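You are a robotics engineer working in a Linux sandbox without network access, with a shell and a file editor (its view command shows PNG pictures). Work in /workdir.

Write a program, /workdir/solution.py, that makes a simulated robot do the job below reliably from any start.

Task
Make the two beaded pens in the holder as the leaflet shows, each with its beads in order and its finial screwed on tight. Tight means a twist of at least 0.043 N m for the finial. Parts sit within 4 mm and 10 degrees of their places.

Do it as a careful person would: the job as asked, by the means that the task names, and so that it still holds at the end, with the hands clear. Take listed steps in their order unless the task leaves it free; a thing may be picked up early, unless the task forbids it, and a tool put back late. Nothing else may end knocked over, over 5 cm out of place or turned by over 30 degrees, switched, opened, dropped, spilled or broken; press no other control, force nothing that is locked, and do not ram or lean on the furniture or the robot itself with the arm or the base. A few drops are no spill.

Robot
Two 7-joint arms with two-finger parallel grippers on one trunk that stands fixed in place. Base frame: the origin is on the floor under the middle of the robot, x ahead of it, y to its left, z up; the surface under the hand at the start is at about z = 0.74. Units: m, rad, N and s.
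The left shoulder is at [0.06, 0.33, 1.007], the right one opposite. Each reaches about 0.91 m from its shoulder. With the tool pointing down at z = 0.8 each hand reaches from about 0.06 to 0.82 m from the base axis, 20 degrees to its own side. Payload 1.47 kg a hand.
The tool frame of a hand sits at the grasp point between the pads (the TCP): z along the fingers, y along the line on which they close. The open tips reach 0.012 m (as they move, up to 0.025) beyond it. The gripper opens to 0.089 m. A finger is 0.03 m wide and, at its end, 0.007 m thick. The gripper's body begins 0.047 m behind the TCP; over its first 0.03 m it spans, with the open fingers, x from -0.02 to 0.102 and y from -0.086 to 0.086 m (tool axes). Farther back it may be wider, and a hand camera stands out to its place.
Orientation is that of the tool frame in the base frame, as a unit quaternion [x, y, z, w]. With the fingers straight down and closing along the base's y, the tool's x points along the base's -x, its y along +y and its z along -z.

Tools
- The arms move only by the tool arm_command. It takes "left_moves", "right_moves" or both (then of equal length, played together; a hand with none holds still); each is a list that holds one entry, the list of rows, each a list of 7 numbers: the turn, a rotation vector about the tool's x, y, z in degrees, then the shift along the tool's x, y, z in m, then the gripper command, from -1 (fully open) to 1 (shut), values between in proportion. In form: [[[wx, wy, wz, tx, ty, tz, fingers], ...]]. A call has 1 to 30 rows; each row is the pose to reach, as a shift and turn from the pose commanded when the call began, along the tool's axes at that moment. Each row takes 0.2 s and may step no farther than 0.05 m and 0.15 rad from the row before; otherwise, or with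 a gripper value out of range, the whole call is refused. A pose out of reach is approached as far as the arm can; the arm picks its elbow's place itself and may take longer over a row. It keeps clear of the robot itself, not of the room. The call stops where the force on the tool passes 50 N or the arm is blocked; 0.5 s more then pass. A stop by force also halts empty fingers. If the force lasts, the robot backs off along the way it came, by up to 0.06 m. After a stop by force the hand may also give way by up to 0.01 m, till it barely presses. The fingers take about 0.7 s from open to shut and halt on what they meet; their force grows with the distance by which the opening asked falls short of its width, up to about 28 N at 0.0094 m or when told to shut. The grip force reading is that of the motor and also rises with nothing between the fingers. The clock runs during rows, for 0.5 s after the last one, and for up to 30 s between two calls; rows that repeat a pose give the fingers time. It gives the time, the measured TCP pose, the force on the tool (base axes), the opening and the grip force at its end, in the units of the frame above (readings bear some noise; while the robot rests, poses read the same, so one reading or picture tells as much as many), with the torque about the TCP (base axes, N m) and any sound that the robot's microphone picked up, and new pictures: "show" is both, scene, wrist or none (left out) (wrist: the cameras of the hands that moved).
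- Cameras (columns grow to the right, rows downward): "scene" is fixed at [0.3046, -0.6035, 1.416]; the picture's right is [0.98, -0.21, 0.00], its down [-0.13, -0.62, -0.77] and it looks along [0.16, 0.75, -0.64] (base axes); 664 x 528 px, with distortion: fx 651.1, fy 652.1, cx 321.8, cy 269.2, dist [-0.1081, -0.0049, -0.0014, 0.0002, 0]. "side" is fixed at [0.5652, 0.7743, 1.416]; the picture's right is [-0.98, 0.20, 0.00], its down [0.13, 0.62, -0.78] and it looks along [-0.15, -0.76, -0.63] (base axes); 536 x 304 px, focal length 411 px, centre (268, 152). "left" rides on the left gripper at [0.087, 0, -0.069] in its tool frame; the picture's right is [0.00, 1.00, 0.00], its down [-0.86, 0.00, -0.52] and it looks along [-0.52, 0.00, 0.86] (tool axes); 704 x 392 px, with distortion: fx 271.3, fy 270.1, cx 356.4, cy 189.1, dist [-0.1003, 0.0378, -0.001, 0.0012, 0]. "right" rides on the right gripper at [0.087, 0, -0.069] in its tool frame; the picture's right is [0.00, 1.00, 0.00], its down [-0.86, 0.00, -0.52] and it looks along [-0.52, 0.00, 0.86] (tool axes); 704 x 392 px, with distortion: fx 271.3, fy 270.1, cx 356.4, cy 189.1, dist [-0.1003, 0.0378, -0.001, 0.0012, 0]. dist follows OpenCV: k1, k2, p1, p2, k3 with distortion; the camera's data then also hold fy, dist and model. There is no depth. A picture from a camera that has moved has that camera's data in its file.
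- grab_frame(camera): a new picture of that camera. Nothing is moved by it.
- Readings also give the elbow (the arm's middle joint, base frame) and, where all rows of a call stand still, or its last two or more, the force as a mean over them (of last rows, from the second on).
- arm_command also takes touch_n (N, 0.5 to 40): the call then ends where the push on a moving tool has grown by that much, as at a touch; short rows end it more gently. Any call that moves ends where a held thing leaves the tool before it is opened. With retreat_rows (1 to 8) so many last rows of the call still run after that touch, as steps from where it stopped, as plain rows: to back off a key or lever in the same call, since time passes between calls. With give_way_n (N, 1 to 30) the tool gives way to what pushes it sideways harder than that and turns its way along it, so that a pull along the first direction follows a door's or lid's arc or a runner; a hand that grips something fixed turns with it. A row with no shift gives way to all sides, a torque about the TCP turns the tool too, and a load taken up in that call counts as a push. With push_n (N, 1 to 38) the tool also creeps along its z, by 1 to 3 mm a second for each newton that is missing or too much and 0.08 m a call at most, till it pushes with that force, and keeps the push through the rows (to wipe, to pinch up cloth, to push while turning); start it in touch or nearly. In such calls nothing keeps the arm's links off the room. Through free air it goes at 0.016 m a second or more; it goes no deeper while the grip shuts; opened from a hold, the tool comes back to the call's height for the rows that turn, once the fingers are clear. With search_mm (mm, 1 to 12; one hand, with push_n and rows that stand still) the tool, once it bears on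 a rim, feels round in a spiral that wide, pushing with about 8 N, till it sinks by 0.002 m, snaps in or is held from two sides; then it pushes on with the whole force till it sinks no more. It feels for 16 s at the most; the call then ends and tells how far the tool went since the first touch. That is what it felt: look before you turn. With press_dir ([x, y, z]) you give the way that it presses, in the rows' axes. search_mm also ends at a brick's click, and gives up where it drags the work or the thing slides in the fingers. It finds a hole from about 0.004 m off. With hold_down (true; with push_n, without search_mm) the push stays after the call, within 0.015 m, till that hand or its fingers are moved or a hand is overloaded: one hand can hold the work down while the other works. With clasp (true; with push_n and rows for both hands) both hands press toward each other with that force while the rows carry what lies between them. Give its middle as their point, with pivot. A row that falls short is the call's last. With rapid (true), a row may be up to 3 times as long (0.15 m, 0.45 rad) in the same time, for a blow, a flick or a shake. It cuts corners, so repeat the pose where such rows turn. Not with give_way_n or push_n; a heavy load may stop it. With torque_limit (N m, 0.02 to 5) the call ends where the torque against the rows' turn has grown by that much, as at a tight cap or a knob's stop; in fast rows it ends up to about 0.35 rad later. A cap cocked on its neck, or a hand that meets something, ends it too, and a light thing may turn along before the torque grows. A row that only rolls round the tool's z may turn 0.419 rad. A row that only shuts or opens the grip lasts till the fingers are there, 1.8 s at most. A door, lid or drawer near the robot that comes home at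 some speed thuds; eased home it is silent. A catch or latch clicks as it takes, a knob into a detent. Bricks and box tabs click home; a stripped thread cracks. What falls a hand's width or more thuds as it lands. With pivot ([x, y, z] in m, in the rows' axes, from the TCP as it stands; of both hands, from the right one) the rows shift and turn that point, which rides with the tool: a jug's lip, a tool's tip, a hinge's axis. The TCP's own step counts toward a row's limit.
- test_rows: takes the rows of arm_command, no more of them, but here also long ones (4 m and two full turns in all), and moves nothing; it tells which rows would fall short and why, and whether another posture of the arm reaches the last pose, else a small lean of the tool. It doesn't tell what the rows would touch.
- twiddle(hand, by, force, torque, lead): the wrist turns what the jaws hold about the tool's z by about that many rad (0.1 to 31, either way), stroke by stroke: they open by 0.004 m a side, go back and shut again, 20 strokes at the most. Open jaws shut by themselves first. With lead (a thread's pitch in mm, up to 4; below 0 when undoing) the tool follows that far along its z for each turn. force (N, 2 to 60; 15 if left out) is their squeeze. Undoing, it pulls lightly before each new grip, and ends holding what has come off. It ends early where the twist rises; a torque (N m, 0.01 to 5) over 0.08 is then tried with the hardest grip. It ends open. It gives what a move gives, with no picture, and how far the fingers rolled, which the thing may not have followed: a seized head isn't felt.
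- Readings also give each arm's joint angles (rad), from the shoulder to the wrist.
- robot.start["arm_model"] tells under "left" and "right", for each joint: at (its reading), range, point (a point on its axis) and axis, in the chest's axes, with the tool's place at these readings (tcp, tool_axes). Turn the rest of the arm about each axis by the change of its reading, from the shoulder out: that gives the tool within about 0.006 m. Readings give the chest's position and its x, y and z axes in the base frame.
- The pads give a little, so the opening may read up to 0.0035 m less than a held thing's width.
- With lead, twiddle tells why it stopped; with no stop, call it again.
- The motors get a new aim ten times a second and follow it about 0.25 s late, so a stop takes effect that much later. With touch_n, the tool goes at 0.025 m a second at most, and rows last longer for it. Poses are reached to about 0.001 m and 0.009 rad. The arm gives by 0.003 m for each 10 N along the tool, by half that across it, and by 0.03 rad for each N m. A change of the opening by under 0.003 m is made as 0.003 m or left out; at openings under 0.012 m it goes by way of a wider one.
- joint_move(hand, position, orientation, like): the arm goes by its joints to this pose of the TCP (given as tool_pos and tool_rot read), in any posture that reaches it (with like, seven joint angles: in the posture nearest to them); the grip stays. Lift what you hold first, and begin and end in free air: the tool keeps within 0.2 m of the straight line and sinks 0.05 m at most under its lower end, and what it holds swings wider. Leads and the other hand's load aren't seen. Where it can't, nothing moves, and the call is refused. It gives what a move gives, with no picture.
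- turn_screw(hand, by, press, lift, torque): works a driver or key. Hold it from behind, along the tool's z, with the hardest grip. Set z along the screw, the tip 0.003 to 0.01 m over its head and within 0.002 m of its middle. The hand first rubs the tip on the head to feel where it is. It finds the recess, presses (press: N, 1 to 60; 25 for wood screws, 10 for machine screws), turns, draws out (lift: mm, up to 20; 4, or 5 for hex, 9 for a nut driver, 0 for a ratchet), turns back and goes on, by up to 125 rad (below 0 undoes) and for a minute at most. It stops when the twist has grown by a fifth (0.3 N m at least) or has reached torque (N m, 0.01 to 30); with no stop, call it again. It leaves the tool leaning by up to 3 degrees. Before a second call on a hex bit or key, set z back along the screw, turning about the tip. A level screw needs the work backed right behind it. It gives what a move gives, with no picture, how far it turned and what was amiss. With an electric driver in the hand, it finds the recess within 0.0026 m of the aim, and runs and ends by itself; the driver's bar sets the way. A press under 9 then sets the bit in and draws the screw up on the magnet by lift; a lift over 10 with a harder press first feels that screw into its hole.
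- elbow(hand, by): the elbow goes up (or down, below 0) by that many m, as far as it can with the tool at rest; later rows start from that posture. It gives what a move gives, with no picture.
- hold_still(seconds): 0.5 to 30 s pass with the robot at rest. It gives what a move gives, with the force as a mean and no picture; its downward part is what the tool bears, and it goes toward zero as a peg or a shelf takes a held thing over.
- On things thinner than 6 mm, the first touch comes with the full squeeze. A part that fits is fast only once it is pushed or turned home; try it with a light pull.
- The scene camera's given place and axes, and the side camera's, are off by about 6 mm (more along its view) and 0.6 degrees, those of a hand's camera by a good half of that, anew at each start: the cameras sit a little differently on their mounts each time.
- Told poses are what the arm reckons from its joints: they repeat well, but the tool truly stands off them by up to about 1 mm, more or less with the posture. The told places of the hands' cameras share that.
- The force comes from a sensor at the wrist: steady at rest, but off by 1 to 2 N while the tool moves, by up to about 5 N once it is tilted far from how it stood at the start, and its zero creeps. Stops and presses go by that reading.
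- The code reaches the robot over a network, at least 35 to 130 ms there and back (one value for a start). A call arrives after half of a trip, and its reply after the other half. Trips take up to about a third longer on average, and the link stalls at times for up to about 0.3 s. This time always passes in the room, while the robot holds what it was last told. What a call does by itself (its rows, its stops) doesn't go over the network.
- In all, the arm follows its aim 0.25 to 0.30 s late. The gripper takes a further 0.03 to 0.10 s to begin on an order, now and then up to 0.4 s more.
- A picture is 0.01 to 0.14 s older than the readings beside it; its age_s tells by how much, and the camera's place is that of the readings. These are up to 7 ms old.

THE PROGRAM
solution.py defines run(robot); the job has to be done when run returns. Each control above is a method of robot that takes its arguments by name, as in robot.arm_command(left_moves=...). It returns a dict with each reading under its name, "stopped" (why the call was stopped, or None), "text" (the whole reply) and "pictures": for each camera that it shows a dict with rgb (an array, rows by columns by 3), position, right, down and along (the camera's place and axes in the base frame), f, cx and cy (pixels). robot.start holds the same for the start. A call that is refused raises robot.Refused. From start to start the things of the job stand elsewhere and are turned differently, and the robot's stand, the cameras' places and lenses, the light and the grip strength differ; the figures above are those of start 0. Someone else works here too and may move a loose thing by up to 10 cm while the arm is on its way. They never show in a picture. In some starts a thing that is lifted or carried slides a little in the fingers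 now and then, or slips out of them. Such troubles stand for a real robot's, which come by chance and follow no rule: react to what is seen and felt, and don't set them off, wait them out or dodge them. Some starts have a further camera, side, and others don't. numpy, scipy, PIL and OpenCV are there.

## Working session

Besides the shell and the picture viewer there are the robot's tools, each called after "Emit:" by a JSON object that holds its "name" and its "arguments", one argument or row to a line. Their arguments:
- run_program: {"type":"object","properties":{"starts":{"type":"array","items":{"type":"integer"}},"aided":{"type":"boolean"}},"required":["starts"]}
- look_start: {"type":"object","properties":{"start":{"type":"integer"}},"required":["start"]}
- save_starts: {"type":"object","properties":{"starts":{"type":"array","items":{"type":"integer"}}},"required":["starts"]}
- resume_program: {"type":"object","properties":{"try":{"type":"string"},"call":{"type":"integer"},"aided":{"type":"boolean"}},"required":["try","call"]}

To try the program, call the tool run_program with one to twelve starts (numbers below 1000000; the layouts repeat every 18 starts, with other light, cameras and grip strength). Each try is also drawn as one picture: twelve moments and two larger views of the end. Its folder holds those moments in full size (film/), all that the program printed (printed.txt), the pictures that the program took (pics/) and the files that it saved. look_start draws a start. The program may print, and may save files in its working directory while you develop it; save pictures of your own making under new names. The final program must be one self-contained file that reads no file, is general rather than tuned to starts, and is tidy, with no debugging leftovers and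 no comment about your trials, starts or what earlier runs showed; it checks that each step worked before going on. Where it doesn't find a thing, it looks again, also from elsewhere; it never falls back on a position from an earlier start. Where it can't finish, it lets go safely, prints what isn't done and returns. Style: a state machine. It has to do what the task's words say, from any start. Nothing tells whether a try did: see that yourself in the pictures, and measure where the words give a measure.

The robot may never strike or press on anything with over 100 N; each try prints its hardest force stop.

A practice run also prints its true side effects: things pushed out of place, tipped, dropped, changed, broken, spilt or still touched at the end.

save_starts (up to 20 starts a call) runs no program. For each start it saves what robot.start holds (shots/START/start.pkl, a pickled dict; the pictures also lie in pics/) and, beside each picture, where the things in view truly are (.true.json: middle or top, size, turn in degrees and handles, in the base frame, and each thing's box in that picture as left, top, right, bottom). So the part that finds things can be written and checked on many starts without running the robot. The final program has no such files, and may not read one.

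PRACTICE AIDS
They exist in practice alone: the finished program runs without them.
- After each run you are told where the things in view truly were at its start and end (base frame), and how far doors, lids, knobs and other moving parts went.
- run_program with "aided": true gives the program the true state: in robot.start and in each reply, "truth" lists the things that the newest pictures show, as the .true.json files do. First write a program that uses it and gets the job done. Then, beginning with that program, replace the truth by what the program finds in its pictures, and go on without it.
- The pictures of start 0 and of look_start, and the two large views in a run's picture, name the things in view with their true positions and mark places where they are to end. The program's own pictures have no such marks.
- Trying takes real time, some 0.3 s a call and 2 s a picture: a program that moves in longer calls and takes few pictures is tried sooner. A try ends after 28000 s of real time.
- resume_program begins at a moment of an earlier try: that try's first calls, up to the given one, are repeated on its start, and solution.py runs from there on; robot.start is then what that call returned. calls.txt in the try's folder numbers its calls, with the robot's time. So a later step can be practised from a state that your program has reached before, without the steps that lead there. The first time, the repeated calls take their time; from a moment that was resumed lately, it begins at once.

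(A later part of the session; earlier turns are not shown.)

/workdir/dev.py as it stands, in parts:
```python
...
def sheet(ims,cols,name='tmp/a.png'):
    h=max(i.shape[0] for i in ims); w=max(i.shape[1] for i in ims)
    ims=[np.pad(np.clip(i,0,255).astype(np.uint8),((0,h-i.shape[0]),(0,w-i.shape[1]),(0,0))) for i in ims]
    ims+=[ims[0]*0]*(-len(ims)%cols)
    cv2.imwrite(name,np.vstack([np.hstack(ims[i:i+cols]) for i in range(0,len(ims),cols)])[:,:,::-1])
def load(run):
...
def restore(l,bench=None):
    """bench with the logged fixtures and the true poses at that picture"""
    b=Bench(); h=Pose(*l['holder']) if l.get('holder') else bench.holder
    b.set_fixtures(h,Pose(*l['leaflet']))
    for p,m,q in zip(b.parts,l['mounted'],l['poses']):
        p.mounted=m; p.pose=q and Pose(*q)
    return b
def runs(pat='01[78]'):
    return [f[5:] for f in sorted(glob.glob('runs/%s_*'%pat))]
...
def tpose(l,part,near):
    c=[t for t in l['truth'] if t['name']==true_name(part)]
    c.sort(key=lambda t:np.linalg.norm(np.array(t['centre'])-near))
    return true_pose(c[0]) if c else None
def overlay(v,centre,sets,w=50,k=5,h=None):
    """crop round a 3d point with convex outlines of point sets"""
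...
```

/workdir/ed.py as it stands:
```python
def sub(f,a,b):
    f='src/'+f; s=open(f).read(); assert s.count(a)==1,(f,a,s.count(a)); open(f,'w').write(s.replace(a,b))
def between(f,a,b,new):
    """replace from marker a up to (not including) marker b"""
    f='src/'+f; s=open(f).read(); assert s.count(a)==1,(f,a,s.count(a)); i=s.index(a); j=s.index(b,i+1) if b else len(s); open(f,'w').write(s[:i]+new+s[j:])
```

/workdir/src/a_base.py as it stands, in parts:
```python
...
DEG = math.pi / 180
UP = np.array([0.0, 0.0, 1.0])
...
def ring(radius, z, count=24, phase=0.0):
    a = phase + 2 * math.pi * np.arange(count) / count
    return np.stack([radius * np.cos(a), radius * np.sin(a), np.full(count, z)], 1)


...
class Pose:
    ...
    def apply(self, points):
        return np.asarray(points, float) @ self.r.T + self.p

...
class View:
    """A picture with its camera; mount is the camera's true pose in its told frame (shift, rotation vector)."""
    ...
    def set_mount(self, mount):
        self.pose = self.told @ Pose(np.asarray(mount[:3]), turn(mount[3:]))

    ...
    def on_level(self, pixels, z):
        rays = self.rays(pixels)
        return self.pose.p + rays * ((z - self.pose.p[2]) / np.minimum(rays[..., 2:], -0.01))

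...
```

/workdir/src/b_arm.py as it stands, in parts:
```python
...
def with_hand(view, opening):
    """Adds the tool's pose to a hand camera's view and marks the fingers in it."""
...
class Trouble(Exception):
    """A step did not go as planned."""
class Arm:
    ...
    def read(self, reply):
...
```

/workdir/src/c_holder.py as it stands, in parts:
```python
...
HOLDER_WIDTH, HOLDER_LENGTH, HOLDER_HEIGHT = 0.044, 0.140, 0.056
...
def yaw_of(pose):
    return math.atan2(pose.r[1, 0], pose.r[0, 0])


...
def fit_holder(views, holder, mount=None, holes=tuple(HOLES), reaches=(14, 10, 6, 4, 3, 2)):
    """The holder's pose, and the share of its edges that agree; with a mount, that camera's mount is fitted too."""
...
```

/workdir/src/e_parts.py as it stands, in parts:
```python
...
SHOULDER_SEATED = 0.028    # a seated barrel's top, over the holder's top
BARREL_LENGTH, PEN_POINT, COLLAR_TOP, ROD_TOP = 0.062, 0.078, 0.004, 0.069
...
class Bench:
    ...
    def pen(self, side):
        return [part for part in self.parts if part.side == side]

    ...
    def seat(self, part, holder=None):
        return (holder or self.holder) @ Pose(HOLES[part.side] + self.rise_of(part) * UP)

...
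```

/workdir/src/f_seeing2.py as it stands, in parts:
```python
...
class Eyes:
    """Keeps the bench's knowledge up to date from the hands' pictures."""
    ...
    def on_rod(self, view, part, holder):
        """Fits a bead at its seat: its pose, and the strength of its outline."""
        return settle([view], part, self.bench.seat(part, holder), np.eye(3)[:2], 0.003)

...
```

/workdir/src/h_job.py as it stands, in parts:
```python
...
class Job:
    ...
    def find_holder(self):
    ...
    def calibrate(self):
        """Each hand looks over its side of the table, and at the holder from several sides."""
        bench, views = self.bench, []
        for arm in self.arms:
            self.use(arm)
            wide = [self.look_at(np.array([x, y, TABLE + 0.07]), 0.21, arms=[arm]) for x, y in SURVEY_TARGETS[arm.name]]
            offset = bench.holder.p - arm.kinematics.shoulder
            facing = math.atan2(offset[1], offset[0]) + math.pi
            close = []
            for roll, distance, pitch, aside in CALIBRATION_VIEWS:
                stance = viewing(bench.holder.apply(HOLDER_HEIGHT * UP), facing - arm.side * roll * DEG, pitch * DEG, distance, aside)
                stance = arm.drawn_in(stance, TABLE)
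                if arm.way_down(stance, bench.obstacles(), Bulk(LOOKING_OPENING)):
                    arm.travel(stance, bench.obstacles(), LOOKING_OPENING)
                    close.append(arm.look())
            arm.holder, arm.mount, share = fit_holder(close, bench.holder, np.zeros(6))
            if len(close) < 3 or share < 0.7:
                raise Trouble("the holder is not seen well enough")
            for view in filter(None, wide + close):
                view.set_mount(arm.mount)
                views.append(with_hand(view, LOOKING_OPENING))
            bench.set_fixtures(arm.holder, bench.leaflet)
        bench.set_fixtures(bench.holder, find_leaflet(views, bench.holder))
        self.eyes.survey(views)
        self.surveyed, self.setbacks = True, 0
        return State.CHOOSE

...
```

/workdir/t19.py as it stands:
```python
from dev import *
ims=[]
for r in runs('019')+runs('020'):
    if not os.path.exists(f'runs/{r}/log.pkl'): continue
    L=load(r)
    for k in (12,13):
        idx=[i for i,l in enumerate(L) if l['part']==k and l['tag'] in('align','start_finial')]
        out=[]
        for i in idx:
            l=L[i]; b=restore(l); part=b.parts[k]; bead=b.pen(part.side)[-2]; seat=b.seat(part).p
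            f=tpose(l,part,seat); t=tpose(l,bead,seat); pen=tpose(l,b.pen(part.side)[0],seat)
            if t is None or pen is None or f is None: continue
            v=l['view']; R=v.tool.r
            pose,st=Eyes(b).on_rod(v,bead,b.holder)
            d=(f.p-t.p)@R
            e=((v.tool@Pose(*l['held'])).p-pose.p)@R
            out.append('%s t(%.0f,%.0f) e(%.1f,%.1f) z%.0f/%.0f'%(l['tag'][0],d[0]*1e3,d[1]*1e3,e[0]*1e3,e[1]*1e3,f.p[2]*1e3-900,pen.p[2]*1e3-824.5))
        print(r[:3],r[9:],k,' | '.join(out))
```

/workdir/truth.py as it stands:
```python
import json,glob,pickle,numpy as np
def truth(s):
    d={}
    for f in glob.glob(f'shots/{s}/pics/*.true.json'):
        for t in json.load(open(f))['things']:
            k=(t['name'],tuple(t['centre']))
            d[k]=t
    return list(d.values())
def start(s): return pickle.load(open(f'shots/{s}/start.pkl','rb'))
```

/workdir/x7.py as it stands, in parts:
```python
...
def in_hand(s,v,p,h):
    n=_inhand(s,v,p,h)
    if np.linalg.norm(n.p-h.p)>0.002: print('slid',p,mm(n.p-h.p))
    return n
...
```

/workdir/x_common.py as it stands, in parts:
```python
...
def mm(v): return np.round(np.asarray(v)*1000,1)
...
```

Emit:
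{"name": "run_program", "arguments": {
  "starts": [27,28,29,30,31,32,33,34,35],
  "aided": true
}}

```text
start 27: the program ran to its end; ended at 956 s after 389 calls; force stops 0; side effects: none; picture: runs/022_start27/film.png
truly, at the start (base frame, m): pink pen barrel middle [0.562, 0.207, 0.745], turned -57.0 degrees; red round bead middle [0.682, 0.043, 0.747], turned -139.0 degrees; white disc bead middle [0.618, 0.092, 0.744], turned 69.0 degrees; orange hexagon bead middle [0.639, 0.293, 0.747], turned -90.0 degrees; pink disc bead middle [0.384, -0.091, 0.744], turned -34.0 degrees; yellow cube bead middle [0.726, -0.071, 0.747], turned 167.0 degrees; teal pen barrel middle [0.567, -0.202, 0.745], turned 85.0 degrees; green cube bead middle [0.479, 0.1, 0.747], turned 2.0 degrees; black disc bead middle [0.495, -0.161, 0.744], turned -165.0 degrees; blue round bead middle [0.724, -0.153, 0.747], turned 41.0 degrees; teal disc bead middle [0.458, -0.228, 0.744], turned 78.0 degrees; purple hexagon bead middle [0.457, 0.059, 0.747], turned -155.0 degrees; finial middle [0.737, -0.026, 0.748], turned -140.0 degrees; finial middle [0.38, -0.001, 0.748], turned 52.0 degrees
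truly, at the end (base frame, m): pink pen barrel middle [0.575, 0.04, 0.82], turned -2.0 degrees; red round bead middle [0.574, 0.039, 0.835], turned -110.0 degrees; white disc bead middle [0.574, 0.039, 0.846], turned 85.0 degrees; orange hexagon bead middle [0.574, 0.039, 0.857], turned -93.0 degrees; pink disc bead middle [0.574, 0.039, 0.869], turned -63.0 degrees; yellow cube bead middle [0.574, 0.039, 0.88], turned -136.0 degrees; teal pen barrel middle [0.575, -0.04, 0.82], turned -4.0 degrees; green cube bead middle [0.575, -0.04, 0.835], turned -49.0 degrees; black disc bead middle [0.575, -0.04, 0.846], turned 176.0 degrees; blue round bead middle [0.575, -0.04, 0.857], turned -10.0 degrees; teal disc bead middle [0.575, -0.04, 0.868], turned 57.0 degrees; purple hexagon bead middle [0.575, -0.04, 0.879], turned 147.0 degrees; finial middle [0.575, -0.04, 0.895], turned -96.0 degrees; finial middle [0.575, 0.039, 0.895], turned 5.0 degrees
survey, calibrate: the holder is not seen well enough | Both pens are made.

start 28: the program ran to its end; ended at 858 s after 323 calls; force stops 0; side effects: none; picture: runs/022_start28/film.png
truly, at the start (base frame, m): pink pen barrel middle [0.619, 0.124, 0.745], turned -61.0 degrees; red round bead middle [0.707, -0.181, 0.747], turned -80.0 degrees; white disc bead middle [0.637, -0.35, 0.744], turned 81.0 degrees; orange hexagon bead middle [0.419, 0.064, 0.747], turned -18.0 degrees; pink disc bead middle [0.659, -0.223, 0.744], turned 180.0 degrees; yellow cube bead middle [0.547, -0.183, 0.747], turned -71.0 degrees; teal pen barrel middle [0.445, -0.249, 0.745], turned 118.0 degrees; green cube bead middle [0.726, -0.082, 0.747], turned 113.0 degrees; black disc bead middle [0.507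, 0.017, 0.744], turned -78.0 degrees; blue round bead middle [0.776, -0.269, 0.747], turned -102.0 degrees; teal disc bead middle [0.603, -0.18, 0.744], turned 108.0 degrees; purple hexagon bead middle [0.584, 0.004, 0.747], turned -148.0 degrees; finial middle [0.535, -0.08, 0.748], turned 8.0 degrees; finial middle [0.709, -0.144, 0.748], turned -137.0 degrees
truly, at the end (base frame, m): pink pen barrel middle [0.625, -0.06, 0.82], turned -93.0 degrees; red round bead middle [0.626, -0.06, 0.835], turned -10.0 degrees; white disc bead middle [0.625, -0.06, 0.846], turned 81.0 degrees; orange hexagon bead middle [0.626, -0.06, 0.857], turned -93.0 degrees; pink disc bead middle [0.626, -0.06, 0.869], turned -155.0 degrees; yellow cube bead middle [0.626, -0.06, 0.88], turned -139.0 degrees; teal pen barrel middle [0.625, -0.14, 0.82], turned 87.0 degrees; green cube bead middle [0.625, -0.14, 0.835], turned 130.0 degrees; black disc bead middle [0.625, -0.14, 0.846], turned -128.0 degrees; blue round bead middle [0.625, -0.14, 0.857], turned -92.0 degrees; teal disc bead middle [0.625, -0.14, 0.868], turned 87.0 degrees; purple hexagon bead middle [0.626, -0.14, 0.879], turned 147.0 degrees; finial middle [0.625, -0.059, 0.895], turned -39.0 degrees; finial middle [0.625, -0.14, 0.895], turned -96.0 degrees
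Both pens are made.

start 29: the program ran to its end; ended at 888 s after 356 calls; force stops 0; side effects: none; picture: runs/022_start29/film.png
truly, at the start (base frame, m): pink pen barrel middle [0.578, 0.047, 0.745], turned -58.0 degrees; red round bead middle [0.444, 0.086, 0.747], turned -144.0 degrees; white disc bead middle [0.709, -0.405, 0.744], turned 176.0 degrees; orange hexagon bead middle [0.604, 0.207, 0.747], turned 158.0 degrees; pink disc bead middle [0.549, -0.058, 0.744], turned 138.0 degrees; yellow cube bead middle [0.749, -0.204, 0.747], turned -14.0 degrees; teal pen barrel middle [0.638, -0.314, 0.745], turned 121.0 degrees; green cube bead middle [0.715, 0.048, 0.747], turned 76.0 degrees; black disc bead middle [0.56, -0.166, 0.744], turned 68.0 degrees; blue round bead middle [0.658, 0.017, 0.747], turned -35.0 degrees; teal disc bead middle [0.782, -0.342, 0.744], turned -113.0 degrees; purple hexagon bead middle [0.495, -0.145, 0.747], turned 80.0 degrees; finial middle [0.571, -0.112, 0.748], turned 90.0 degrees; finial middle [0.539, -0.212, 0.748], turned 158.0 degrees
truly, at the end (base frame, m): pink pen barrel middle [0.625, -0.11, 0.82], turned 86.0 degrees; white disc bead middle [0.624, -0.11, 0.846], turned 171.0 degrees; orange hexagon bead middle [0.625, -0.11, 0.857], turned 87.0 degrees; pink disc bead middle [0.625, -0.11, 0.869], turned 120.0 degrees; yellow cube bead middle [0.625, -0.11, 0.88], turned -48.0 degrees; teal pen barrel middle [0.625, -0.19, 0.82], turned 87.0 degrees; green cube bead middle [0.625, -0.189, 0.835], turned 42.0 degrees; black disc bead middle [0.625, -0.189, 0.846], turned 50.0 degrees; blue round bead middle [0.625, -0.19, 0.857], turned -68.0 degrees; teal disc bead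 middle [0.625, -0.19, 0.868], turned -118.0 degrees; purple hexagon bead middle [0.625, -0.189, 0.879], turned 27.0 degrees; finial middle [0.625, -0.19, 0.895], turned 57.0 degrees; finial middle [0.625, -0.11, 0.895], turned -175.0 degrees
Both pens are made.

start 30: the program ran to its end; ended at 868 s after 330 calls; force stops 0; side effects: none; picture: runs/022_start30/film.png
truly, at the start (base frame, m): pink pen barrel middle [0.376, 0.144, 0.745], turned -76.0 degrees; red round bead middle [0.644, 0.058, 0.747], turned -105.0 degrees; white disc bead middle [0.65, -0.069, 0.744], turned 31.0 degrees; orange hexagon bead middle [0.487, 0.259, 0.747], turned 143.0 degrees; pink disc bead middle [0.586, -0.053, 0.744], turned 18.0 degrees; yellow cube bead middle [0.643, -0.226, 0.747], turned -134.0 degrees; teal pen barrel middle [0.468, -0.189, 0.745], turned 93.0 degrees; green cube bead middle [0.589, -0.014, 0.747], turned 88.0 degrees; black disc bead middle [0.36, -0.198, 0.744], turned 49.0 degrees; blue round bead middle [0.594, -0.104, 0.747], turned -85.0 degrees; teal disc bead middle [0.659, 0.012, 0.744], turned -79.0 degrees; purple hexagon bead middle [0.602, 0.237, 0.747], turned -110.0 degrees; finial middle [0.373, 0.32, 0.748], turned -126.0 degrees; finial middle [0.35, -0.081, 0.748], turned 110.0 degrees
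truly, at the end (base frame, m): pink pen barrel middle [0.525, 0.04, 0.82], turned -4.0 degrees; red round bead middle [0.525, 0.041, 0.835], turned -78.0 degrees; white disc bead middle [0.525, 0.041, 0.846], turned -1.0 degrees; orange hexagon bead middle [0.525, 0.041, 0.857], turned 148.0 degrees; pink disc bead middle [0.525, 0.041, 0.869], turned 1.0 degrees; yellow cube bead middle [0.525, 0.041, 0.88], turned -137.0 degrees; teal pen barrel middle [0.525, -0.04, 0.82], turned -2.0 degrees; green cube bead middle [0.524, -0.04, 0.835], turned -47.0 degrees; black disc bead middle [0.524, -0.039, 0.846], turned 108.0 degrees; blue round bead middle [0.524, -0.039, 0.857], turned -100.0 degrees; teal disc bead middle [0.524, -0.039, 0.868], turned -52.0 degrees; purple hexagon bead middle [0.524, -0.039, 0.879], turned -91.0 degrees; finial middle [0.524, -0.039, 0.895], turned -123.0 degrees; finial middle [0.525, 0.04, 0.895], turned 166.0 degrees
weak chrome finial (right pen) 0.35 | weak chrome finial (left pen) 0.15 | slid chrome finial (right pen) [-0.  -0.  -2.6] | Both pens are made.

start 31: the program ran to its end; ended at 890 s after 353 calls; force stops 0; side effects: none; picture: runs/022_start31/film.png
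truly, at the start (base frame, m): pink pen barrel middle [0.632, 0.058, 0.745], turned -121.0 degrees; red round bead middle [0.695, -0.063, 0.747], turned 156.0 degrees; white disc bead middle [0.681, -0.332, 0.744], turned -24.0 degrees; orange hexagon bead middle [0.522, 0.004, 0.747], turned -44.0 degrees; pink disc bead middle [0.783, -0.351, 0.744], turned 47.0 degrees; yellow cube bead middle [0.465, -0.282, 0.747], turned 100.0 degrees; teal pen barrel middle [0.536, -0.329, 0.745], turned 102.0 degrees; green cube bead middle [0.682, 0.19, 0.747], turned -59.0 degrees; black disc bead middle [0.709, -0.22, 0.744], turned -134.0 degrees; blue round bead middle [0.619, 0.152, 0.747], turned 68.0 degrees; teal disc bead middle [0.713, -0.433, 0.744], turned 54.0 degrees; purple hexagon bead middle [0.424, -0.157, 0.747], turned 95.0 degrees; finial middle [0.587, -0.289, 0.748], turned -127.0 degrees; finial middle [0.626, -0.076, 0.748], turned -22.0 degrees
truly, at the end (base frame, m): pink pen barrel middle [0.575, -0.11, 0.82], turned -93.0 degrees; red round bead middle [0.575, -0.111, 0.835], turned 92.0 degrees; white disc bead middle [0.575, -0.11, 0.846], turned -25.0 degrees; orange hexagon bead middle [0.575, -0.11, 0.857], turned -94.0 degrees; pink disc bead middle [0.575, -0.11, 0.869], turned 47.0 degrees; yellow cube bead middle [0.575, -0.11, 0.88], turned 135.0 degrees; teal pen barrel middle [0.575, -0.19, 0.82], turned 86.0 degrees; green cube bead middle [0.576, -0.19, 0.835], turned -139.0 degrees; black disc bead middle [0.576, -0.19, 0.846], turned -154.0 degrees; blue round bead middle [0.575, -0.19, 0.857], turned 18.0 degrees; teal disc bead middle [0.576, -0.19, 0.868], turned 64.0 degrees; purple hexagon bead middle [0.575, -0.19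, 0.879], turned 85.0 degrees; finial middle [0.575, -0.11, 0.895], turned -174.0 degrees; finial middle [0.575, -0.19, 0.895], turned -55.0 degrees
gone chrome finial (right pen) locate | Both pens are made.

start 32: the program ran to its end; ended at 836 s after 322 calls; force stops 0; side effects: none; picture: runs/022_start32/film.png
truly, at the start (base frame, m): pink pen barrel middle [0.471, 0.254, 0.745], turned -91.0 degrees; red round bead middle [0.637, 0.265, 0.747], turned -83.0 degrees; white disc bead middle [0.453, 0.099, 0.744], turned -177.0 degrees; orange hexagon bead middle [0.585, -0.028, 0.747], turned 138.0 degrees; pink disc bead middle [0.336, 0.048, 0.744], turned 128.0 degrees; yellow cube bead middle [0.628, -0.029, 0.747], turned 37.0 degrees; teal pen barrel middle [0.489, -0.095, 0.745], turned 121.0 degrees; green cube bead middle [0.568, 0.231, 0.747], turned -133.0 degrees; black disc bead middle [0.622, 0.026, 0.744], turned -149.0 degrees; blue round bead middle [0.647, -0.155, 0.747], turned 78.0 degrees; teal disc bead middle [0.599, -0.147, 0.744], turned -24.0 degrees; purple hexagon bead middle [0.574, 0.314, 0.747], turned 19.0 degrees; finial middle [0.582, 0.052, 0.748], turned -151.0 degrees; finial middle [0.532, 0.173, 0.748], turned -147.0 degrees
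truly, at the end (base frame, m): pink pen barrel middle [0.525, 0.09, 0.82], turned -3.0 degrees; red round bead middle [0.525, 0.089, 0.835], turned -131.0 degrees; white disc bead middle [0.525, 0.089, 0.846], turned 151.0 degrees; orange hexagon bead middle [0.525, 0.089, 0.857], turned 87.0 degrees; pink disc bead middle [0.525, 0.089, 0.869], turned 65.0 degrees; yellow cube bead middle [0.524, 0.09, 0.88], turned 42.0 degrees; teal pen barrel middle [0.525, 0.01, 0.82], turned -3.0 degrees; green cube bead middle [0.525, 0.01, 0.835], turned -142.0 degrees; black disc bead middle [0.525, 0.01, 0.846], turned -128.0 degrees; blue round bead middle [0.525, 0.01, 0.857], turned 45.0 degrees; teal disc bead middle [0.525, 0.01, 0.868], turned -46.0 degrees; purple hexagon bead middle [0.525, 0.01, 0.879], turned 24.0 degrees; finial middle [0.525, 0.09, 0.895], turned 24.0 degrees; finial middle [0.525, 0.01, 0.895], turned -72.0 degrees
moved chrome finial (right pen) [-1.  4.] 0.7 pick | moved chrome finial (right pen) [ 1. -4.] 0.7 locate | Both pens are made.

start 33: the program ran to its end; ended at 832 s after 332 calls; force stops 0; side effects: none; picture: runs/022_start33/film.png
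truly, at the start (base frame, m): pink pen barrel middle [0.571, 0.22, 0.745], turned -65.0 degrees; red round bead middle [0.317, 0.1, 0.747], turned -179.0 degrees; white disc bead middle [0.432, 0.046, 0.744], turned -93.0 degrees; orange hexagon bead middle [0.672, 0.054, 0.747], turned 177.0 degrees; pink disc bead middle [0.674, -0.204, 0.744], turned -92.0 degrees; yellow cube bead middle [0.336, -0.267, 0.747], turned -108.0 degrees; teal pen barrel middle [0.355, -0.133, 0.745], turned 102.0 degrees; green cube bead middle [0.691, 0.198, 0.747], turned -146.0 degrees; black disc bead middle [0.619, -0.247, 0.744], turned 153.0 degrees; blue round bead middle [0.651, 0.257, 0.747], turned 82.0 degrees; teal disc bead middle [0.591, -0.021, 0.744], turned 129.0 degrees; purple hexagon bead middle [0.31, 0.136, 0.747], turned 25.0 degrees; finial middle [0.569, 0.104, 0.748], turned -64.0 degrees; finial middle [0.438, -0.081, 0.748], turned 119.0 degrees
truly, at the end (base frame, m): pink pen barrel middle [0.525, 0.04, 0.82], turned -2.0 degrees; red round bead middle [0.525, 0.041, 0.835], turned -105.0 degrees; white disc bead middle [0.525, 0.04, 0.846], turned -138.0 degrees; orange hexagon bead middle [0.524, 0.041, 0.857], turned -94.0 degrees; pink disc bead middle [0.524, 0.041, 0.869], turned -104.0 degrees; yellow cube bead middle [0.524, 0.041, 0.88], turned -130.0 degrees; teal pen barrel middle [0.525, -0.04, 0.82], turned -3.0 degrees; green cube bead middle [0.525, -0.04, 0.835], turned -49.0 degrees; black disc bead middle [0.525, -0.039, 0.846], turned 131.0 degrees; blue round bead middle [0.525, -0.039, 0.857], turned 62.0 degrees; teal disc bead middle [0.525, -0.039, 0.868], turned 156.0 degrees; purple hexagon bead middle [0.525, -0.04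, 0.879], turned -35.0 degrees; finial middle [0.525, -0.04, 0.895], turned 20.0 degrees; finial middle [0.524, 0.041, 0.895], turned 146.0 degrees
weak teal barrel (right pen) 0.34 | moved green cube (right pen) [4. 2.] 0.83 locate | slid teal disc (right pen) [-0.   0.  -2.6] | Both pens are made.

start 34: the program ran to its end; ended at 867 s after 345 calls; force stops 0; side effects: none; picture: runs/022_start34/film.png
truly, at the start (base frame, m): pink pen barrel middle [0.472, 0.104, 0.745], turned -73.0 degrees; red round bead middle [0.474, 0.002, 0.747], turned 102.0 degrees; white disc bead middle [0.401, -0.159, 0.744], turned -51.0 degrees; orange hexagon bead middle [0.588, 0.04, 0.747], turned 69.0 degrees; pink disc bead middle [0.525, -0.282, 0.744], turned 99.0 degrees; yellow cube bead middle [0.414, -0.242, 0.747], turned 140.0 degrees; teal pen barrel middle [0.531, -0.387, 0.745], turned 85.0 degrees; green cube bead middle [0.593, -0.075, 0.747], turned 5.0 degrees; black disc bead middle [0.459, -0.188, 0.744], turned 67.0 degrees; blue round bead middle [0.652, -0.147, 0.747], turned -12.0 degrees; teal disc bead middle [0.682, -0.073, 0.744], turned -39.0 degrees; purple hexagon bead middle [0.685, 0.186, 0.747], turned -112.0 degrees; finial middle [0.383, -0.027, 0.748], turned 118.0 degrees; finial middle [0.602, -0.356, 0.748], turned -144.0 degrees
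truly, at the end (base frame, m): pink pen barrel middle [0.525, -0.11, 0.82], turned -3.0 degrees; orange hexagon bead middle [0.525, -0.11, 0.857], turned 25.0 degrees; teal pen barrel middle [0.525, -0.19, 0.82], turned -3.0 degrees; green cube bead middle [0.526, -0.189, 0.835], turned -49.0 degrees; purple hexagon bead middle [0.526, -0.19, 0.879], turned -154.0 degrees; finial middle [0.525, -0.19, 0.895], turned 69.0 degrees
miss 0 purple hexagon (right pen)  not go onto the rod | Both pens are made.

start 35: the program ran to its end; ended at 985 s after 417 calls; force stops 0; side effects: none; picture: runs/022_start35/film.png
truly, at the start (base frame, m): pink pen barrel middle [0.634, 0.212, 0.745], turned -84.0 degrees; red round bead middle [0.557, 0.138, 0.747], turned -94.0 degrees; white disc bead middle [0.633, -0.267, 0.744], turned 114.0 degrees; orange hexagon bead middle [0.679, 0.158, 0.747], turned -91.0 degrees; pink disc bead middle [0.522, -0.075, 0.744], turned 78.0 degrees; yellow cube bead middle [0.748, -0.401, 0.747], turned -93.0 degrees; teal pen barrel middle [0.55, -0.214, 0.745], turned 78.0 degrees; green cube bead middle [0.433, 0.169, 0.747], turned -76.0 degrees; black disc bead middle [0.562, 0.06, 0.744], turned 106.0 degrees; blue round bead middle [0.456, 0.006, 0.747], turned 81.0 degrees; teal disc bead middle [0.746, -0.217, 0.744], turned -11.0 degrees; purple hexagon bead middle [0.751, -0.054, 0.747], turned -157.0 degrees; finial middle [0.751, 0.096, 0.748], turned 78.0 degrees; finial middle [0.613, -0.176, 0.748], turned -91.0 degrees
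truly, at the end (base frame, m): pink pen barrel middle [0.625, 0.04, 0.82], turned -93.0 degrees; red round bead middle [0.626, 0.04, 0.835], turned -85.0 degrees; white disc bead middle [0.626, 0.04, 0.846], turned 113.0 degrees; orange hexagon bead middle [0.625, 0.039, 0.857], turned -83.0 degrees; pink disc bead middle [0.625, 0.039, 0.869], turned 27.0 degrees; yellow cube bead middle [0.625, 0.039, 0.88], turned -36.0 degrees; teal pen barrel middle [0.625, -0.04, 0.82], turned 88.0 degrees; green cube bead middle [0.625, -0.04, 0.835], turned -137.0 degrees; black disc bead middle [0.625, -0.04, 0.846], turned 151.0 degrees; blue round bead middle [0.625, -0.04, 0.857], turned 34.0 degrees; teal disc bead middle [0.625, -0.04, 0.868], turned 33.0 degrees; purple hexagon bead middle [0.625, -0.04, 0.879], turned -91.0 degrees; finial middle [0.625, 0.04, 0.895], turned 91.0 degrees; finial middle [0.625, -0.041, 0.895], turned -114.0 degrees
survey, calibrate: the holder is not seen well enough | miss 0 yellow cube (left pen)  not go onto the rod | miss 1 yellow cube (left pen)  not go onto the rod | chrome finial (right pen), pick: the fingers stand at 0.0 mm | moved chrome finial (right pen) [ 79. -41.] 0.68 locate | miss 0 chrome finial (left pen)  not take on the rod | miss 1 chrome finial (left pen)  not take on the rod | Both pens are made.
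```

```bash
cd /workdir && cat > t22.py <<'E'
from dev import *
for r in ('022_start27','022_start35'):
    L=load(r); C=[l for l in L if l['tag'] in('calibrate','find_holder')]
    print(r,[(l['tag'][0],l['arm'][0]) for l in C])
    print(open(f'runs/{r}/out.txt').read()[:700])
    print([None if l['holder'] is None else (mm(l['holder'][0]).tolist(),round(yaw_of(Pose(*l['holder']))/DEG)) for l in C[8::6]])
    if r[-2:]=='35':
        for i,l in enumerate(L):
            if l['part']==12 and l['tag'] in('locate','pick'): print(i,l['tag'],round(l['clock']),[t['centre'] for t in l['truth'] if t['name']=='finial'],mm(l['tool'][0]))
        sheet([cv2.resize(l['rgb'],None,fx=.5,fy=.5) for l in C[:18]],5)
E
python t22.py
```

```text
022_start27 [('c', 'l'), ('c', 'l'), ('c', 'l'), ('c', 'l'), ('c', 'l'), ('c', 'l'), ('c', 'l'), ('c', 'l'), ('c', 'l'), ('f', 'r'), ('f', 'r'), ('f', 'r'), ('c', 'l'), ('c', 'l'), ('c', 'l'), ('c', 'l'), ('c', 'l'), ('c', 'l'), ('c', 'l'), ('c', 'l'), ('c', 'l'), ('c', 'r'), ('c', 'r'), ('c', 'r'), ('c', 'r'), ('c', 'r'), ('c', 'r'), ('c', 'r'), ('c', 'r'), ('c', 'r')]
# find_holder None right 0 pic 0 call 0
# calibrate None right 0 pic 0 call 0
   [joint_move] [-0.52 -0.62 -0.    2.41 -0.    1.35 -1.92]
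   [joint_move] [-0.03 -0.08 -0.02  2.2   0.55  0.66 -1.05]
survey, calibrate: the holder is not seen well enough
# recover None left 36 pic 9 call 23
# find_holder None left 36 pic 9 call 23
   [joint_move] [-0.52 -0.62  0.    2.41 -0.    1.35 -1.92]
   [joint_move] [ 0.5  -0.44  0.02  2.35 -0.14  1.   -2.56]
# calibrate None right 63 pic 12 call 35
   [joint_move] [-0.52 -0.62  0.    2.41 -0.    1.35 -1.92]
   [joint_move] [ 0.1  -0.03 -0.01  2.14 -0.54  0.66  1.04]
   [joint_move] [ 0.66  0.23 -0.    1.66  0.    1.25 -0.96]
# choose None right 134 pic 3
[None, ([545.5, 0.2, 740.0], 1), ([545.5, 0.2, 740.0], 1), None]
022_start35 [('c', 'l'), ('c', 'l'), ('c', 'l'), ('c', 'l'), ('c', 'l'), ('c', 'l'), ('c', 'l'), ('c', 'l'), ('c', 'l'), ('f', 'r'), ('f', 'r'), ('f', 'r'), ('c', 'l'), ('c', 'l'), ('c', 'l'), ('c', 'l'), ('c', 'l'), ('c', 'l'), ('c', 'l'), ('c', 'l'), ('c', 'l'), ('c', 'r'), ('c', 'r'), ('c', 'r'), ('c', 'r'), ('c', 'r'), ('c', 'r'), ('c', 'r'), ('c', 'r'), ('c', 'r')]
# find_holder None right 0 pic 0 call 0
# calibrate None right 0 pic 0 call 0
   [joint_move] [-0.03 -0.08 -0.02  2.2   0.55  0.66 -1.05]
survey, calibrate: the holder is not seen well enough
# recover None left 34 pic 9 call 21
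# find_holder None left 34 pic 9 call 21
   [joint_move] [-0.52 -0.62  0.    2.41 -0.    1.35 -1.92]
# calibrate None right 64 pic 12 call 32
   [joint_move] [-0.52 -0.62  0.    2.41 -0.    1.35 -1.92]
   [joint_move] [ 0.1  -0.03 -0.01  2.14 -0.54  0.66  1.04]
   [joint_move] [ 0.5   0.4  -0.01  1.47 -0.02  1.1   0.14]
# choose None right 138 pic 30 call 76
# locate black disc (right pen) right 138 pic 30 call 76
# pick black disc (right pen) right 150 pic 31 call 7
[None, ([596.7, -0.5, 739.9], 1), ([596.7, -0.5, 739.9], 1), None]
84 locate 553 [[0.751, 0.096, 0.748], [0.613, -0.176, 0.748]] [ 551.2 -161.5  841.5]
85 pick 556 [[0.751, 0.096, 0.748], [0.613, -0.176, 0.748]] [ 611.8 -176.7  813.9]
86 locate 567 [[0.751, 0.096, 0.748], [0.692, -0.218, 0.748]] [ 596.7 -236.7  841.9]
87 locate 568 [[0.751, 0.096, 0.748], [0.692, -0.218, 0.748]] [ 671.2 -275.9  841.7]
88 pick 571 [[0.751, 0.096, 0.748], [0.692, -0.218, 0.748]] [ 692.2 -218.1  814.7]
```

View /workdir/tmp/a.png

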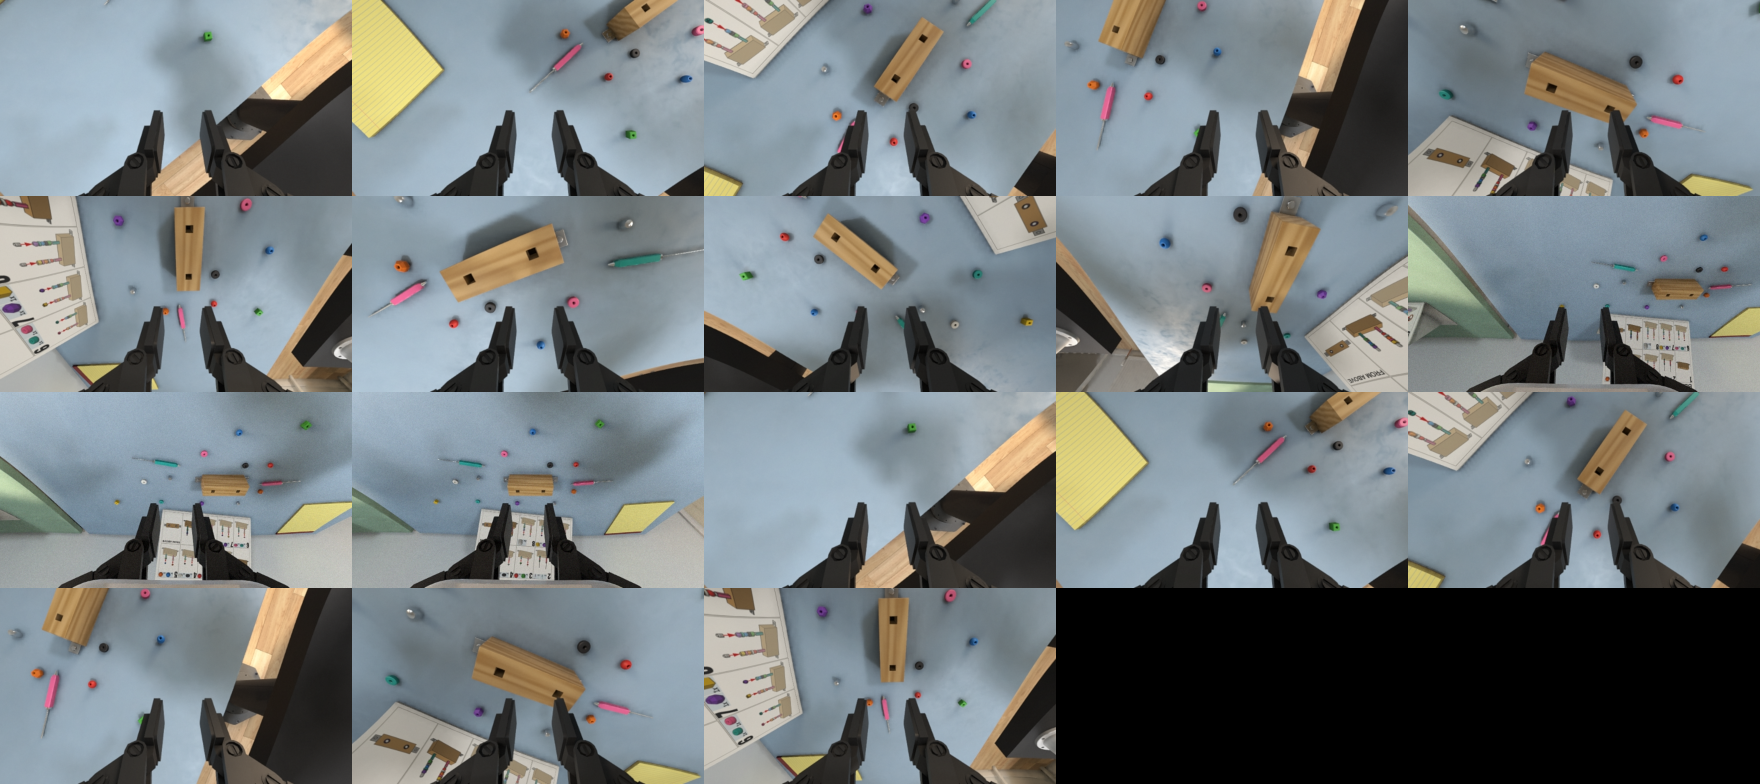

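```bash
cd /workdir && ls runs/022_start35/pics | head -5; python - <<'E'
from dev import *
def pic(f):
    d=json.load(open(f+'.json')); d['rgb']=cv2.imread(f+'.png')[:,:,::-1]; return d
for r in ('022_start27','022_start35'):
    L=load(r)
    fs=sorted(glob.glob(f'runs/{r}/pics/000*.png')); print(fs)
    print([l['view'].told.p.round(3) for l in L[4:6]], L[4]['leaflet'])
    V=[l['view'] for l in L[4:9]]
    print(np.mean([v.on_level(v.centre+np.array([0,0]),0.796) for v in V],0))
E
```

```text
000_left.json
000_left.png
000_right.json
000_right.png
000_scene.json
['runs/022_start27/pics/000_left.png', 'runs/022_start27/pics/000_right.png', 'runs/022_start27/pics/000_scene.png', 'runs/022_start27/pics/000_side.png']
[array([ 0.476, -0.039,  0.945]), array([ 0.613, -0.102,  1.023])] (array([ 0.78524853, -0.01975316,  0.74      ]), array([[ 0.99756405, -0.06975647,  0.        ],
       [ 0.06975647,  0.99756405,  0.        ],
       [ 0.        ,  0.        ,  1.        ]]))
[ 0.55722765 -0.02883682  0.796     ]
['runs/022_start35/pics/000_left.png', 'runs/022_start35/pics/000_right.png', 'runs/022_start35/pics/000_scene.png', 'runs/022_start35/pics/000_side.png']
[array([ 0.533, -0.032,  0.946]), array([ 0.639, -0.067,  1.022])] (array([ 0.83413036, -0.01173102,  0.74      ]), array([[ 0.9781476 ,  0.20791169,  0.        ],
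       [-0.20791169,  0.9781476 ,  0.        ],
       [ 0.        ,  0.        ,  1.        ]]))
[ 0.60398069 -0.0113963   0.796     ]
```

Emit:
{"name": "save_starts", "arguments": {
  "starts": [27,35,40,41,42,43,44,45,46,47,48,49,50,51,52,53,54,55,56,57]
}}

```text
shots/27: start.pkl, pics/000_scene.true.json, pics/000_right.true.json, pics/000_left.true.json, pics/000_side.true.json
shots/35: start.pkl, pics/000_scene.true.json, pics/000_right.true.json, pics/000_left.true.json, pics/000_side.true.json
shots/40: start.pkl, pics/000_scene.true.json, pics/000_right.true.json, pics/000_left.true.json, pics/000_side.true.json
shots/41: start.pkl, pics/000_scene.true.json, pics/000_right.true.json, pics/000_left.true.json, pics/000_side.true.json
shots/42: start.pkl, pics/000_scene.true.json, pics/000_right.true.json, pics/000_left.true.json, pics/000_side.true.json
shots/43: start.pkl, pics/000_scene.true.json, pics/000_right.true.json, pics/000_left.true.json, pics/000_side.true.json
shots/44: start.pkl, pics/000_scene.true.json, pics/000_right.true.json, pics/000_left.true.json, pics/000_side.true.json
shots/45: start.pkl, pics/000_scene.true.json, pics/000_right.true.json, pics/000_left.true.json, pics/000_side.true.json
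shots/46: start.pkl, pics/000_scene.true.json, pics/000_right.true.json, pics/000_left.true.json, pics/000_side.true.json
shots/47: start.pkl, pics/000_scene.true.json, pics/000_right.true.json, pics/000_left.true.json, pics/000_side.true.json
shots/48: start.pkl, pics/000_scene.true.json, pics/000_right.true.json, pics/000_left.true.json, pics/000_side.true.json
shots/49: start.pkl, pics/000_scene.true.json, pics/000_right.true.json, pics/000_left.true.json, pics/000_side.true.json
shots/50: start.pkl, pics/000_scene.true.json, pics/000_right.true.json, pics/000_left.true.json, pics/000_side.true.json
shots/51: start.pkl, pics/000_scene.true.json, pics/000_right.true.json, pics/000_left.true.json, pics/000_side.true.json
shots/52: start.pkl, pics/000_scene.true.json, pics/000_right.true.json, pics/000_left.true.json, pics/000_side.true.json
shots/53: start.pkl, pics/000_scene.true.json, pics/000_right.true.json, pics/000_left.true.json, pics/000_side.true.json
shots/54: start.pkl, pics/000_scene.true.json, pics/000_right.true.json, pics/000_left.true.json, pics/000_side.true.json
shots/55: start.pkl, pics/000_scene.true.json, pics/000_right.true.json, pics/000_left.true.json, pics/000_side.true.json
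shots/56: start.pkl, pics/000_scene.true.json, pics/000_right.true.json, pics/000_left.true.json, pics/000_side.true.json
shots/57: start.pkl, pics/000_scene.true.json, pics/000_right.true.json, pics/000_left.true.json, pics/000_side.true.json
```

```bash
cd /workdir && cat > t23.py <<'E'
from dev import *
H=pickle.load(open('tmp/holders.pkl','rb'))
for n in [27,35]+list(range(40,58))+list(range(18)):
    st=start(n); V=[View(st['pictures']['scene'])]+[with_hand(View(st['pictures'][a]),st[a+'_grip_width']) for a in('left','right')]
    h,ag=find_holder(V); T=np.array([round(H[n%18][0]/0.025)*0.025,round(H[n%18][1]/0.05)*0.05])
    print(n,mm(h.p[:2]-T),round(yaw_of(h)/DEG),round(ag,2),end=' ; ')
E
python t23.py
```

```text
27 [-23. -10.] 3 0.62 ; 35 [-19.   2.] 0 0.6 ; 40 [-2.  4.] -3 0.63 ; 41 [-3.  6.] 0 0.69 ; 42 [-15.  -4.] 3 0.61 ; 43 [-3. -4.] -3 0.66 ; 44 [-5.  2.] 0 0.63 ; 45 [-2. -4.] 0 0.52 ; 46 [-4.  0.] -6 0.62 ; 47 [-4.  8.] 0 0.7 ; 48 [-12.  -4.] 0 0.64 ; 49 [-8.  2.] 0 0.69 ; 50 [-9.  0.] 6 0.64 ; 51 [-12.  -1.] 0 0.63 ; 52 [ 0. -1.] 3 0.62 ; 53 [-4.  2.] 3 0.63 ; 54 [-3. -3.] -3 0.66 ; 55 [-6.  1.] -3 0.67 ; 56 [-9. -6.] 0 0.64 ; 57 [-6. -5.] 0 0.63 ; 0 [-9. -3.] 0 0.65 ; 1 [-3.  1.] 0 0.66 ; 2 [-3.  0.] 3 0.57 ; 3 [-6. -2.] 0 0.64 ; 4 [-2. -2.] 0 0.63 ; 5 [-6. -3.] 0 0.72 ; 6 [-6. -1.] 0 0.57 ; 7 [0. 2.] 0 0.71 ; 8 [-2. -4.] -3 0.66 ; 9 [-8. -4.] 0 0.6 ; 10 [-1.  3.] 3 0.63 ; 11 [-10.   2.] 0 0.59 ; 12 [-3.  2.] 0 0.67 ; 13 [-8. -1.] 0 0.56 ; 14 [-9.  3.] 0 0.62 ; 15 [-6. -1.] 0 0.63 ; 16 [-3. -1.] 0 0.6 ; 17 [-7. -7.] 3 0.52 ; 
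```

```bash
cd /workdir && cat > t24.py <<'E'
from dev import *
H=pickle.load(open('tmp/holders.pkl','rb'))
for r in runs('022')+runs('020')[:4]:
    n=int(r[9:]); L=load(r); T=np.array([round(H[n%18][0]/0.025)*0.025,round(H[n%18][1]/0.05)*0.05])
    C=[l for l in L if l['tag']=='calibrate']
    for V in ([l['view'] for l in C[4:9]],[l['view'] for l in C[-5:]]):
        for v in V: v.set_mount(np.zeros(6))
        t=time.time(); h,ag=find_holder(V); h2,m,sh=fit_holder(V,h,np.zeros(6))
        print(n,mm(h.p[:2]-T),round(yaw_of(h)/DEG),round(ag,2),mm(h2.p[:2]-T),round(sh,2),end=' ; ')
    print()
E
python t24.py
```

```text
27 [1. 2.] 0 0.76 [-0.8  0.3] 0.94 ; 27 [-2. -1.] 0 0.8 [-0.8 -0.9] 1.0 ; 
28 [-1.  0.] 0 0.84 [0.3 0.6] 0.99 ; 28 [-1.  0.] 0 0.86 [0.8 0.5] 0.99 ; 
29 [-1.  2.] 0 0.8 [0.7 0.3] 1.0 ; 29 [-1. -1.] 0 0.81 [0.6 0.5] 1.0 ; 
30 [ 0. -4.] 3 0.74 [0.1 0.2] 0.99 ; 30 [ 0. -1.] 0 0.82 [0.9 0.4] 0.97 ; 
31 [ 1. -1.] 0 0.82 [-0.2  0.2] 0.99 ; 31 [ 1. -1.] 0 0.78 [0.9 0.7] 1.0 ; 
32 [ 3. -3.] 0 0.76 [ 0.  -0.4] 0.95 ; 32 [0. 0.] 0 0.8 [-0.1 -0.4] 0.99 ; 
33 [ 0. -1.] 0 0.83 [ 0.3 -0. ] 1.0 ; 33 [0. 2.] -3 0.76 [-0.7  1.2] 0.96 ; 
34 [ 0. -1.] 0 0.87 [0.4 0. ] 1.0 ; 34 [ 0. -1.] 0 0.85 [0.7 0.6] 1.0 ; 
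35 [ 2. -1.] 0 0.8 [ 1.  -0.4] 1.0 ; 35 [-4. -1.] 3 0.73 [-0.6 -0.2] 0.94 ; 
18 [0. 0.] 0 0.82 [-0.5  0.2] 1.0 ; 18 [0. 0.] 3 0.75 [-0.6  0.3] 0.99 ; 
19 [ 0. -2.] -3 0.73 [-0.4 -0.9] 0.99 ; 19 [-3. -2.] 0 0.84 [0.5 0. ] 0.99 ; 
20 [0. 0.] -3 0.78 [0.1 0.8] 0.99 ; 20 [0. 0.] 0 0.76 [0.7 0.3] 1.0 ; 
21 [0. 1.] 0 0.83 [0.  0.2] 0.97 ; 21 [0. 1.] 0 0.86 [-0.5  0.6] 0.99 ; 
```

```bash
cd /workdir && python - <<'E'
from ed import *
sub('h_job.py','''            arm.holder, arm.mount, share = fit_holder(close, bench.holder, np.zeros(6))
            if len(close) < 3 or share < 0.7:
                raise Trouble("the holder is not seen well enough")
''','''            if len(close) < 3:
                raise Trouble("the holder cannot be looked at closely")
            arm.holder, arm.mount, share = fit_holder(close, find_holder(close)[0], np.zeros(6))
            if share < 0.7:
                raise Trouble("the holder is not seen well enough")
''')
E
sed -i "s/runs('019')+runs('020')/runs('022')/" t19.py; python t19.py | cut -c1-420; python - <<'E'
from dev import *
ims=[]
for r,ks in (('022_start35',(11,13)),('022_start34',(10,))):
    L=load(r)
    for k in ks:
        for l in [l for l in L if l['part']==k and l['tag']=='align']:
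            b=restore(l); part=b.parts[k]; pen=b.pen(part.side); bead=pen[pen.index(part)-1]; seat=b.seat(bead).p; v=l['view']
            pose,st=Eyes(b).on_rod(v,bead,b.holder); held=Eyes(b).in_hand(v,part,Pose(*l['held']))
            top=np.array([*pose.p[:2],b.holder.p[2]+HOLDER_HEIGHT+SHOULDER_SEATED+ROD_TOP])
            t=tpose(l,part,seat); print(r,k,l['arm'],'truth-held',mm((t.p-(v.tool@held).p)@v.tool.r),'bead',mm((tpose(l,bead,seat).p-pose.p)@v.tool.r),'lean',mm((pose.p-seat)@v.tool.r))
            im=overlay(v,top+0.006*UP,[(pose.apply(bead.shape.points),(255,255,255)),(top+ring(0.00125,0),(255,0,0)),((v.tool@held).apply(part.shape.points),(0,255,0))],w=50,k=4,h=110)
            ims.append(im)
sheet(ims,8)
E
```

```text
022 27 12 a t(0,0) e(0.0,0.4) z19/-0 | s t(-0,0) e(-1.9,0.7) z-1/-0 | s t(1,0) e(5.5,-0.3) z14/14
022 27 13 a t(2,-2) e(1.5,-1.1) z18/-0 | s t(0,-1) e(-1.0,-0.4) z-1/-0 | s t(0,-1) e(-2.6,2.1) z13/14
022 28 12 a t(0,-1) e(-0.1,-1.1) z19/-0 | s t(0,0) e(0.3,0.4) z-1/-0 | s t(-0,0) e(-4.0,-0.1) z14/14
022 28 13 a t(-2,1) e(-1.8,0.4) z19/-0 | s t(-0,0) e(0.6,-0.8) z-1/-0 | s t(-0,-0) e(-2.4,-2.9) z14/14
022 29 12 a t(1,0) e(1.2,0.7) z18/-0 | s t(0,-0) e(-0.0,0.3) z0/-0 | s t(-0,1) e(-3.3,0.2) z14/14
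022 29 13 a t(2,-2) e(3.0,-1.2) z19/-0 | s t(0,-0) e(0.9,-0.8) z-1/-0 | s t(0,-0) e(-3.8,0.9) z13/13
022 30 12 a t(-1,1) e(-1.1,2.1) z18/-0 | s t(-1,-1) e(-0.9,-0.4) z-1/-0 | s t(-1,-0) e(-4.6,-0.1) z14/14
022 30 13 a t(0,3) e(-0.3,2.9) z19/-0 | s t(0,-1) e(-0.8,-0.5) z-1/-0 | s t(0,-1) e(-5.3,0.8) z13/14
022 31 12 a t(-1,-2) e(-0.7,-1.8) z19/-0 | s t(-1,-0) e(-0.4,0.5) z-1/-0 | s t(0,-0) e(-2.3,0.2) z14/14
022 31 13 a t(3,1) e(2.9,0.5) z19/-0 | s t(-1,1) e(0.3,-0.8) z-1/-0 | s t(-0,-0) e(-3.8,0.6) z14/14
022 32 12 a t(-0,-0) e(-0.3,-0.5) z18/-0 | s t(-0,1) e(-1.2,0.8) z-1/-0 | s t(-0,1) e(5.1,1.1) z14/14
022 32 13 a t(3,-2) e(2.4,-1.4) z18/-0 | s t(-1,-0) e(0.6,-0.6) z-1/-0 | s t(-0,0) e(-1.0,1.8) z14/14
022 33 12 a t(0,3) e(-0.3,2.2) z18/-0 | s t(-0,0) e(-0.3,-0.4) z-1/-0 | s t(-0,0) e(-4.6,-0.1) z14/14
022 33 13 a t(1,3) e(1.4,2.7) z17/-0 | s t(0,-1) e(0.6,0.1) z-1/-0 | s t(0,-1) e(-3.7,1.0) z14/14
022 34 12 a t(-1,1) e(-0.4,1.2) z19/-0 | s t(0,0) e(-0.5,0.7) z-1/-0 | s t(0,0) e(-4.4,0.0) z13/14
022 34 13 a t(1,-2) e(2.2,-1.8) z18/-0 | s t(0,0) e(1.4,-1.1) z-1/-0 | s t(-1,-0) e(-2.2,0.9) z14/14
022 35 12 a t(1,-3) e(0.5,-1.0) z19/-0 | s t(-0,1) e(-3.0,0.7) z0/-0 | s t(-0,1) e(5.0,0.6) z13/14
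022 35 13 a t(1,-2) e(1.8,-1.9) z19/-0 | s t(0,-1) e(0.2,0.8) z1/-0 | s t(1,0) e(1.5,0.9) z15/-0 | a t(2,-2) e(2.1,-1.7) z19/-0 | s t(-1,3) e(-0.7,3.6) z1/-0 | s t(-1,3) e(-1.9,2.6) z15/-0 | a t(1,-1) e(1.8,-1.1) z19/-0 | s t(-1,-0) e(-0.1,0.8) z-1/-0 | s t(-1,-0) e(3.4,-1.2) z13/14
022_start35 11 right truth-held [-0.1 -0.9  0.9] bead [ 1.6  0.2 -0.3] lean [-1.   0.6 -0. ]
022_start35 11 right truth-held [-0.1 -0.2  0.9] bead [ 2.6  0.1 -0.3] lean [-2.   0.7 -0. ]
022_start35 11 right truth-held [ 0.5 -1.1  0.8] bead [ 0.9 -0.5 -0.3] lean [-1.3  1.3  0. ]
022_start35 13 left truth-held [-1.1 -0.4  0.4] bead [-0.4 -0.4 -0.3] lean [-1.7  2.5  0. ]
022_start35 13 left truth-held [-1.   0.1  0.5] bead [-0.7  0.4 -0.3] lean [-2.4  1.7  0. ]
022_start35 13 left truth-held [-0.9  0.4  0.4] bead [-0.1  0.3 -0.3] lean [-2.1  1.8  0. ]
022_start34 10 right truth-held [ 0.8  0.  -0.6] bead [-2.1 -0.2 -0. ] lean [ 2.2 -0.2 -0. ]
022_start34 10 right truth-held [ 0.8 -0.  -1.1] bead [-2. -0. -0.] lean [ 2.1 -0.3 -0. ]
```

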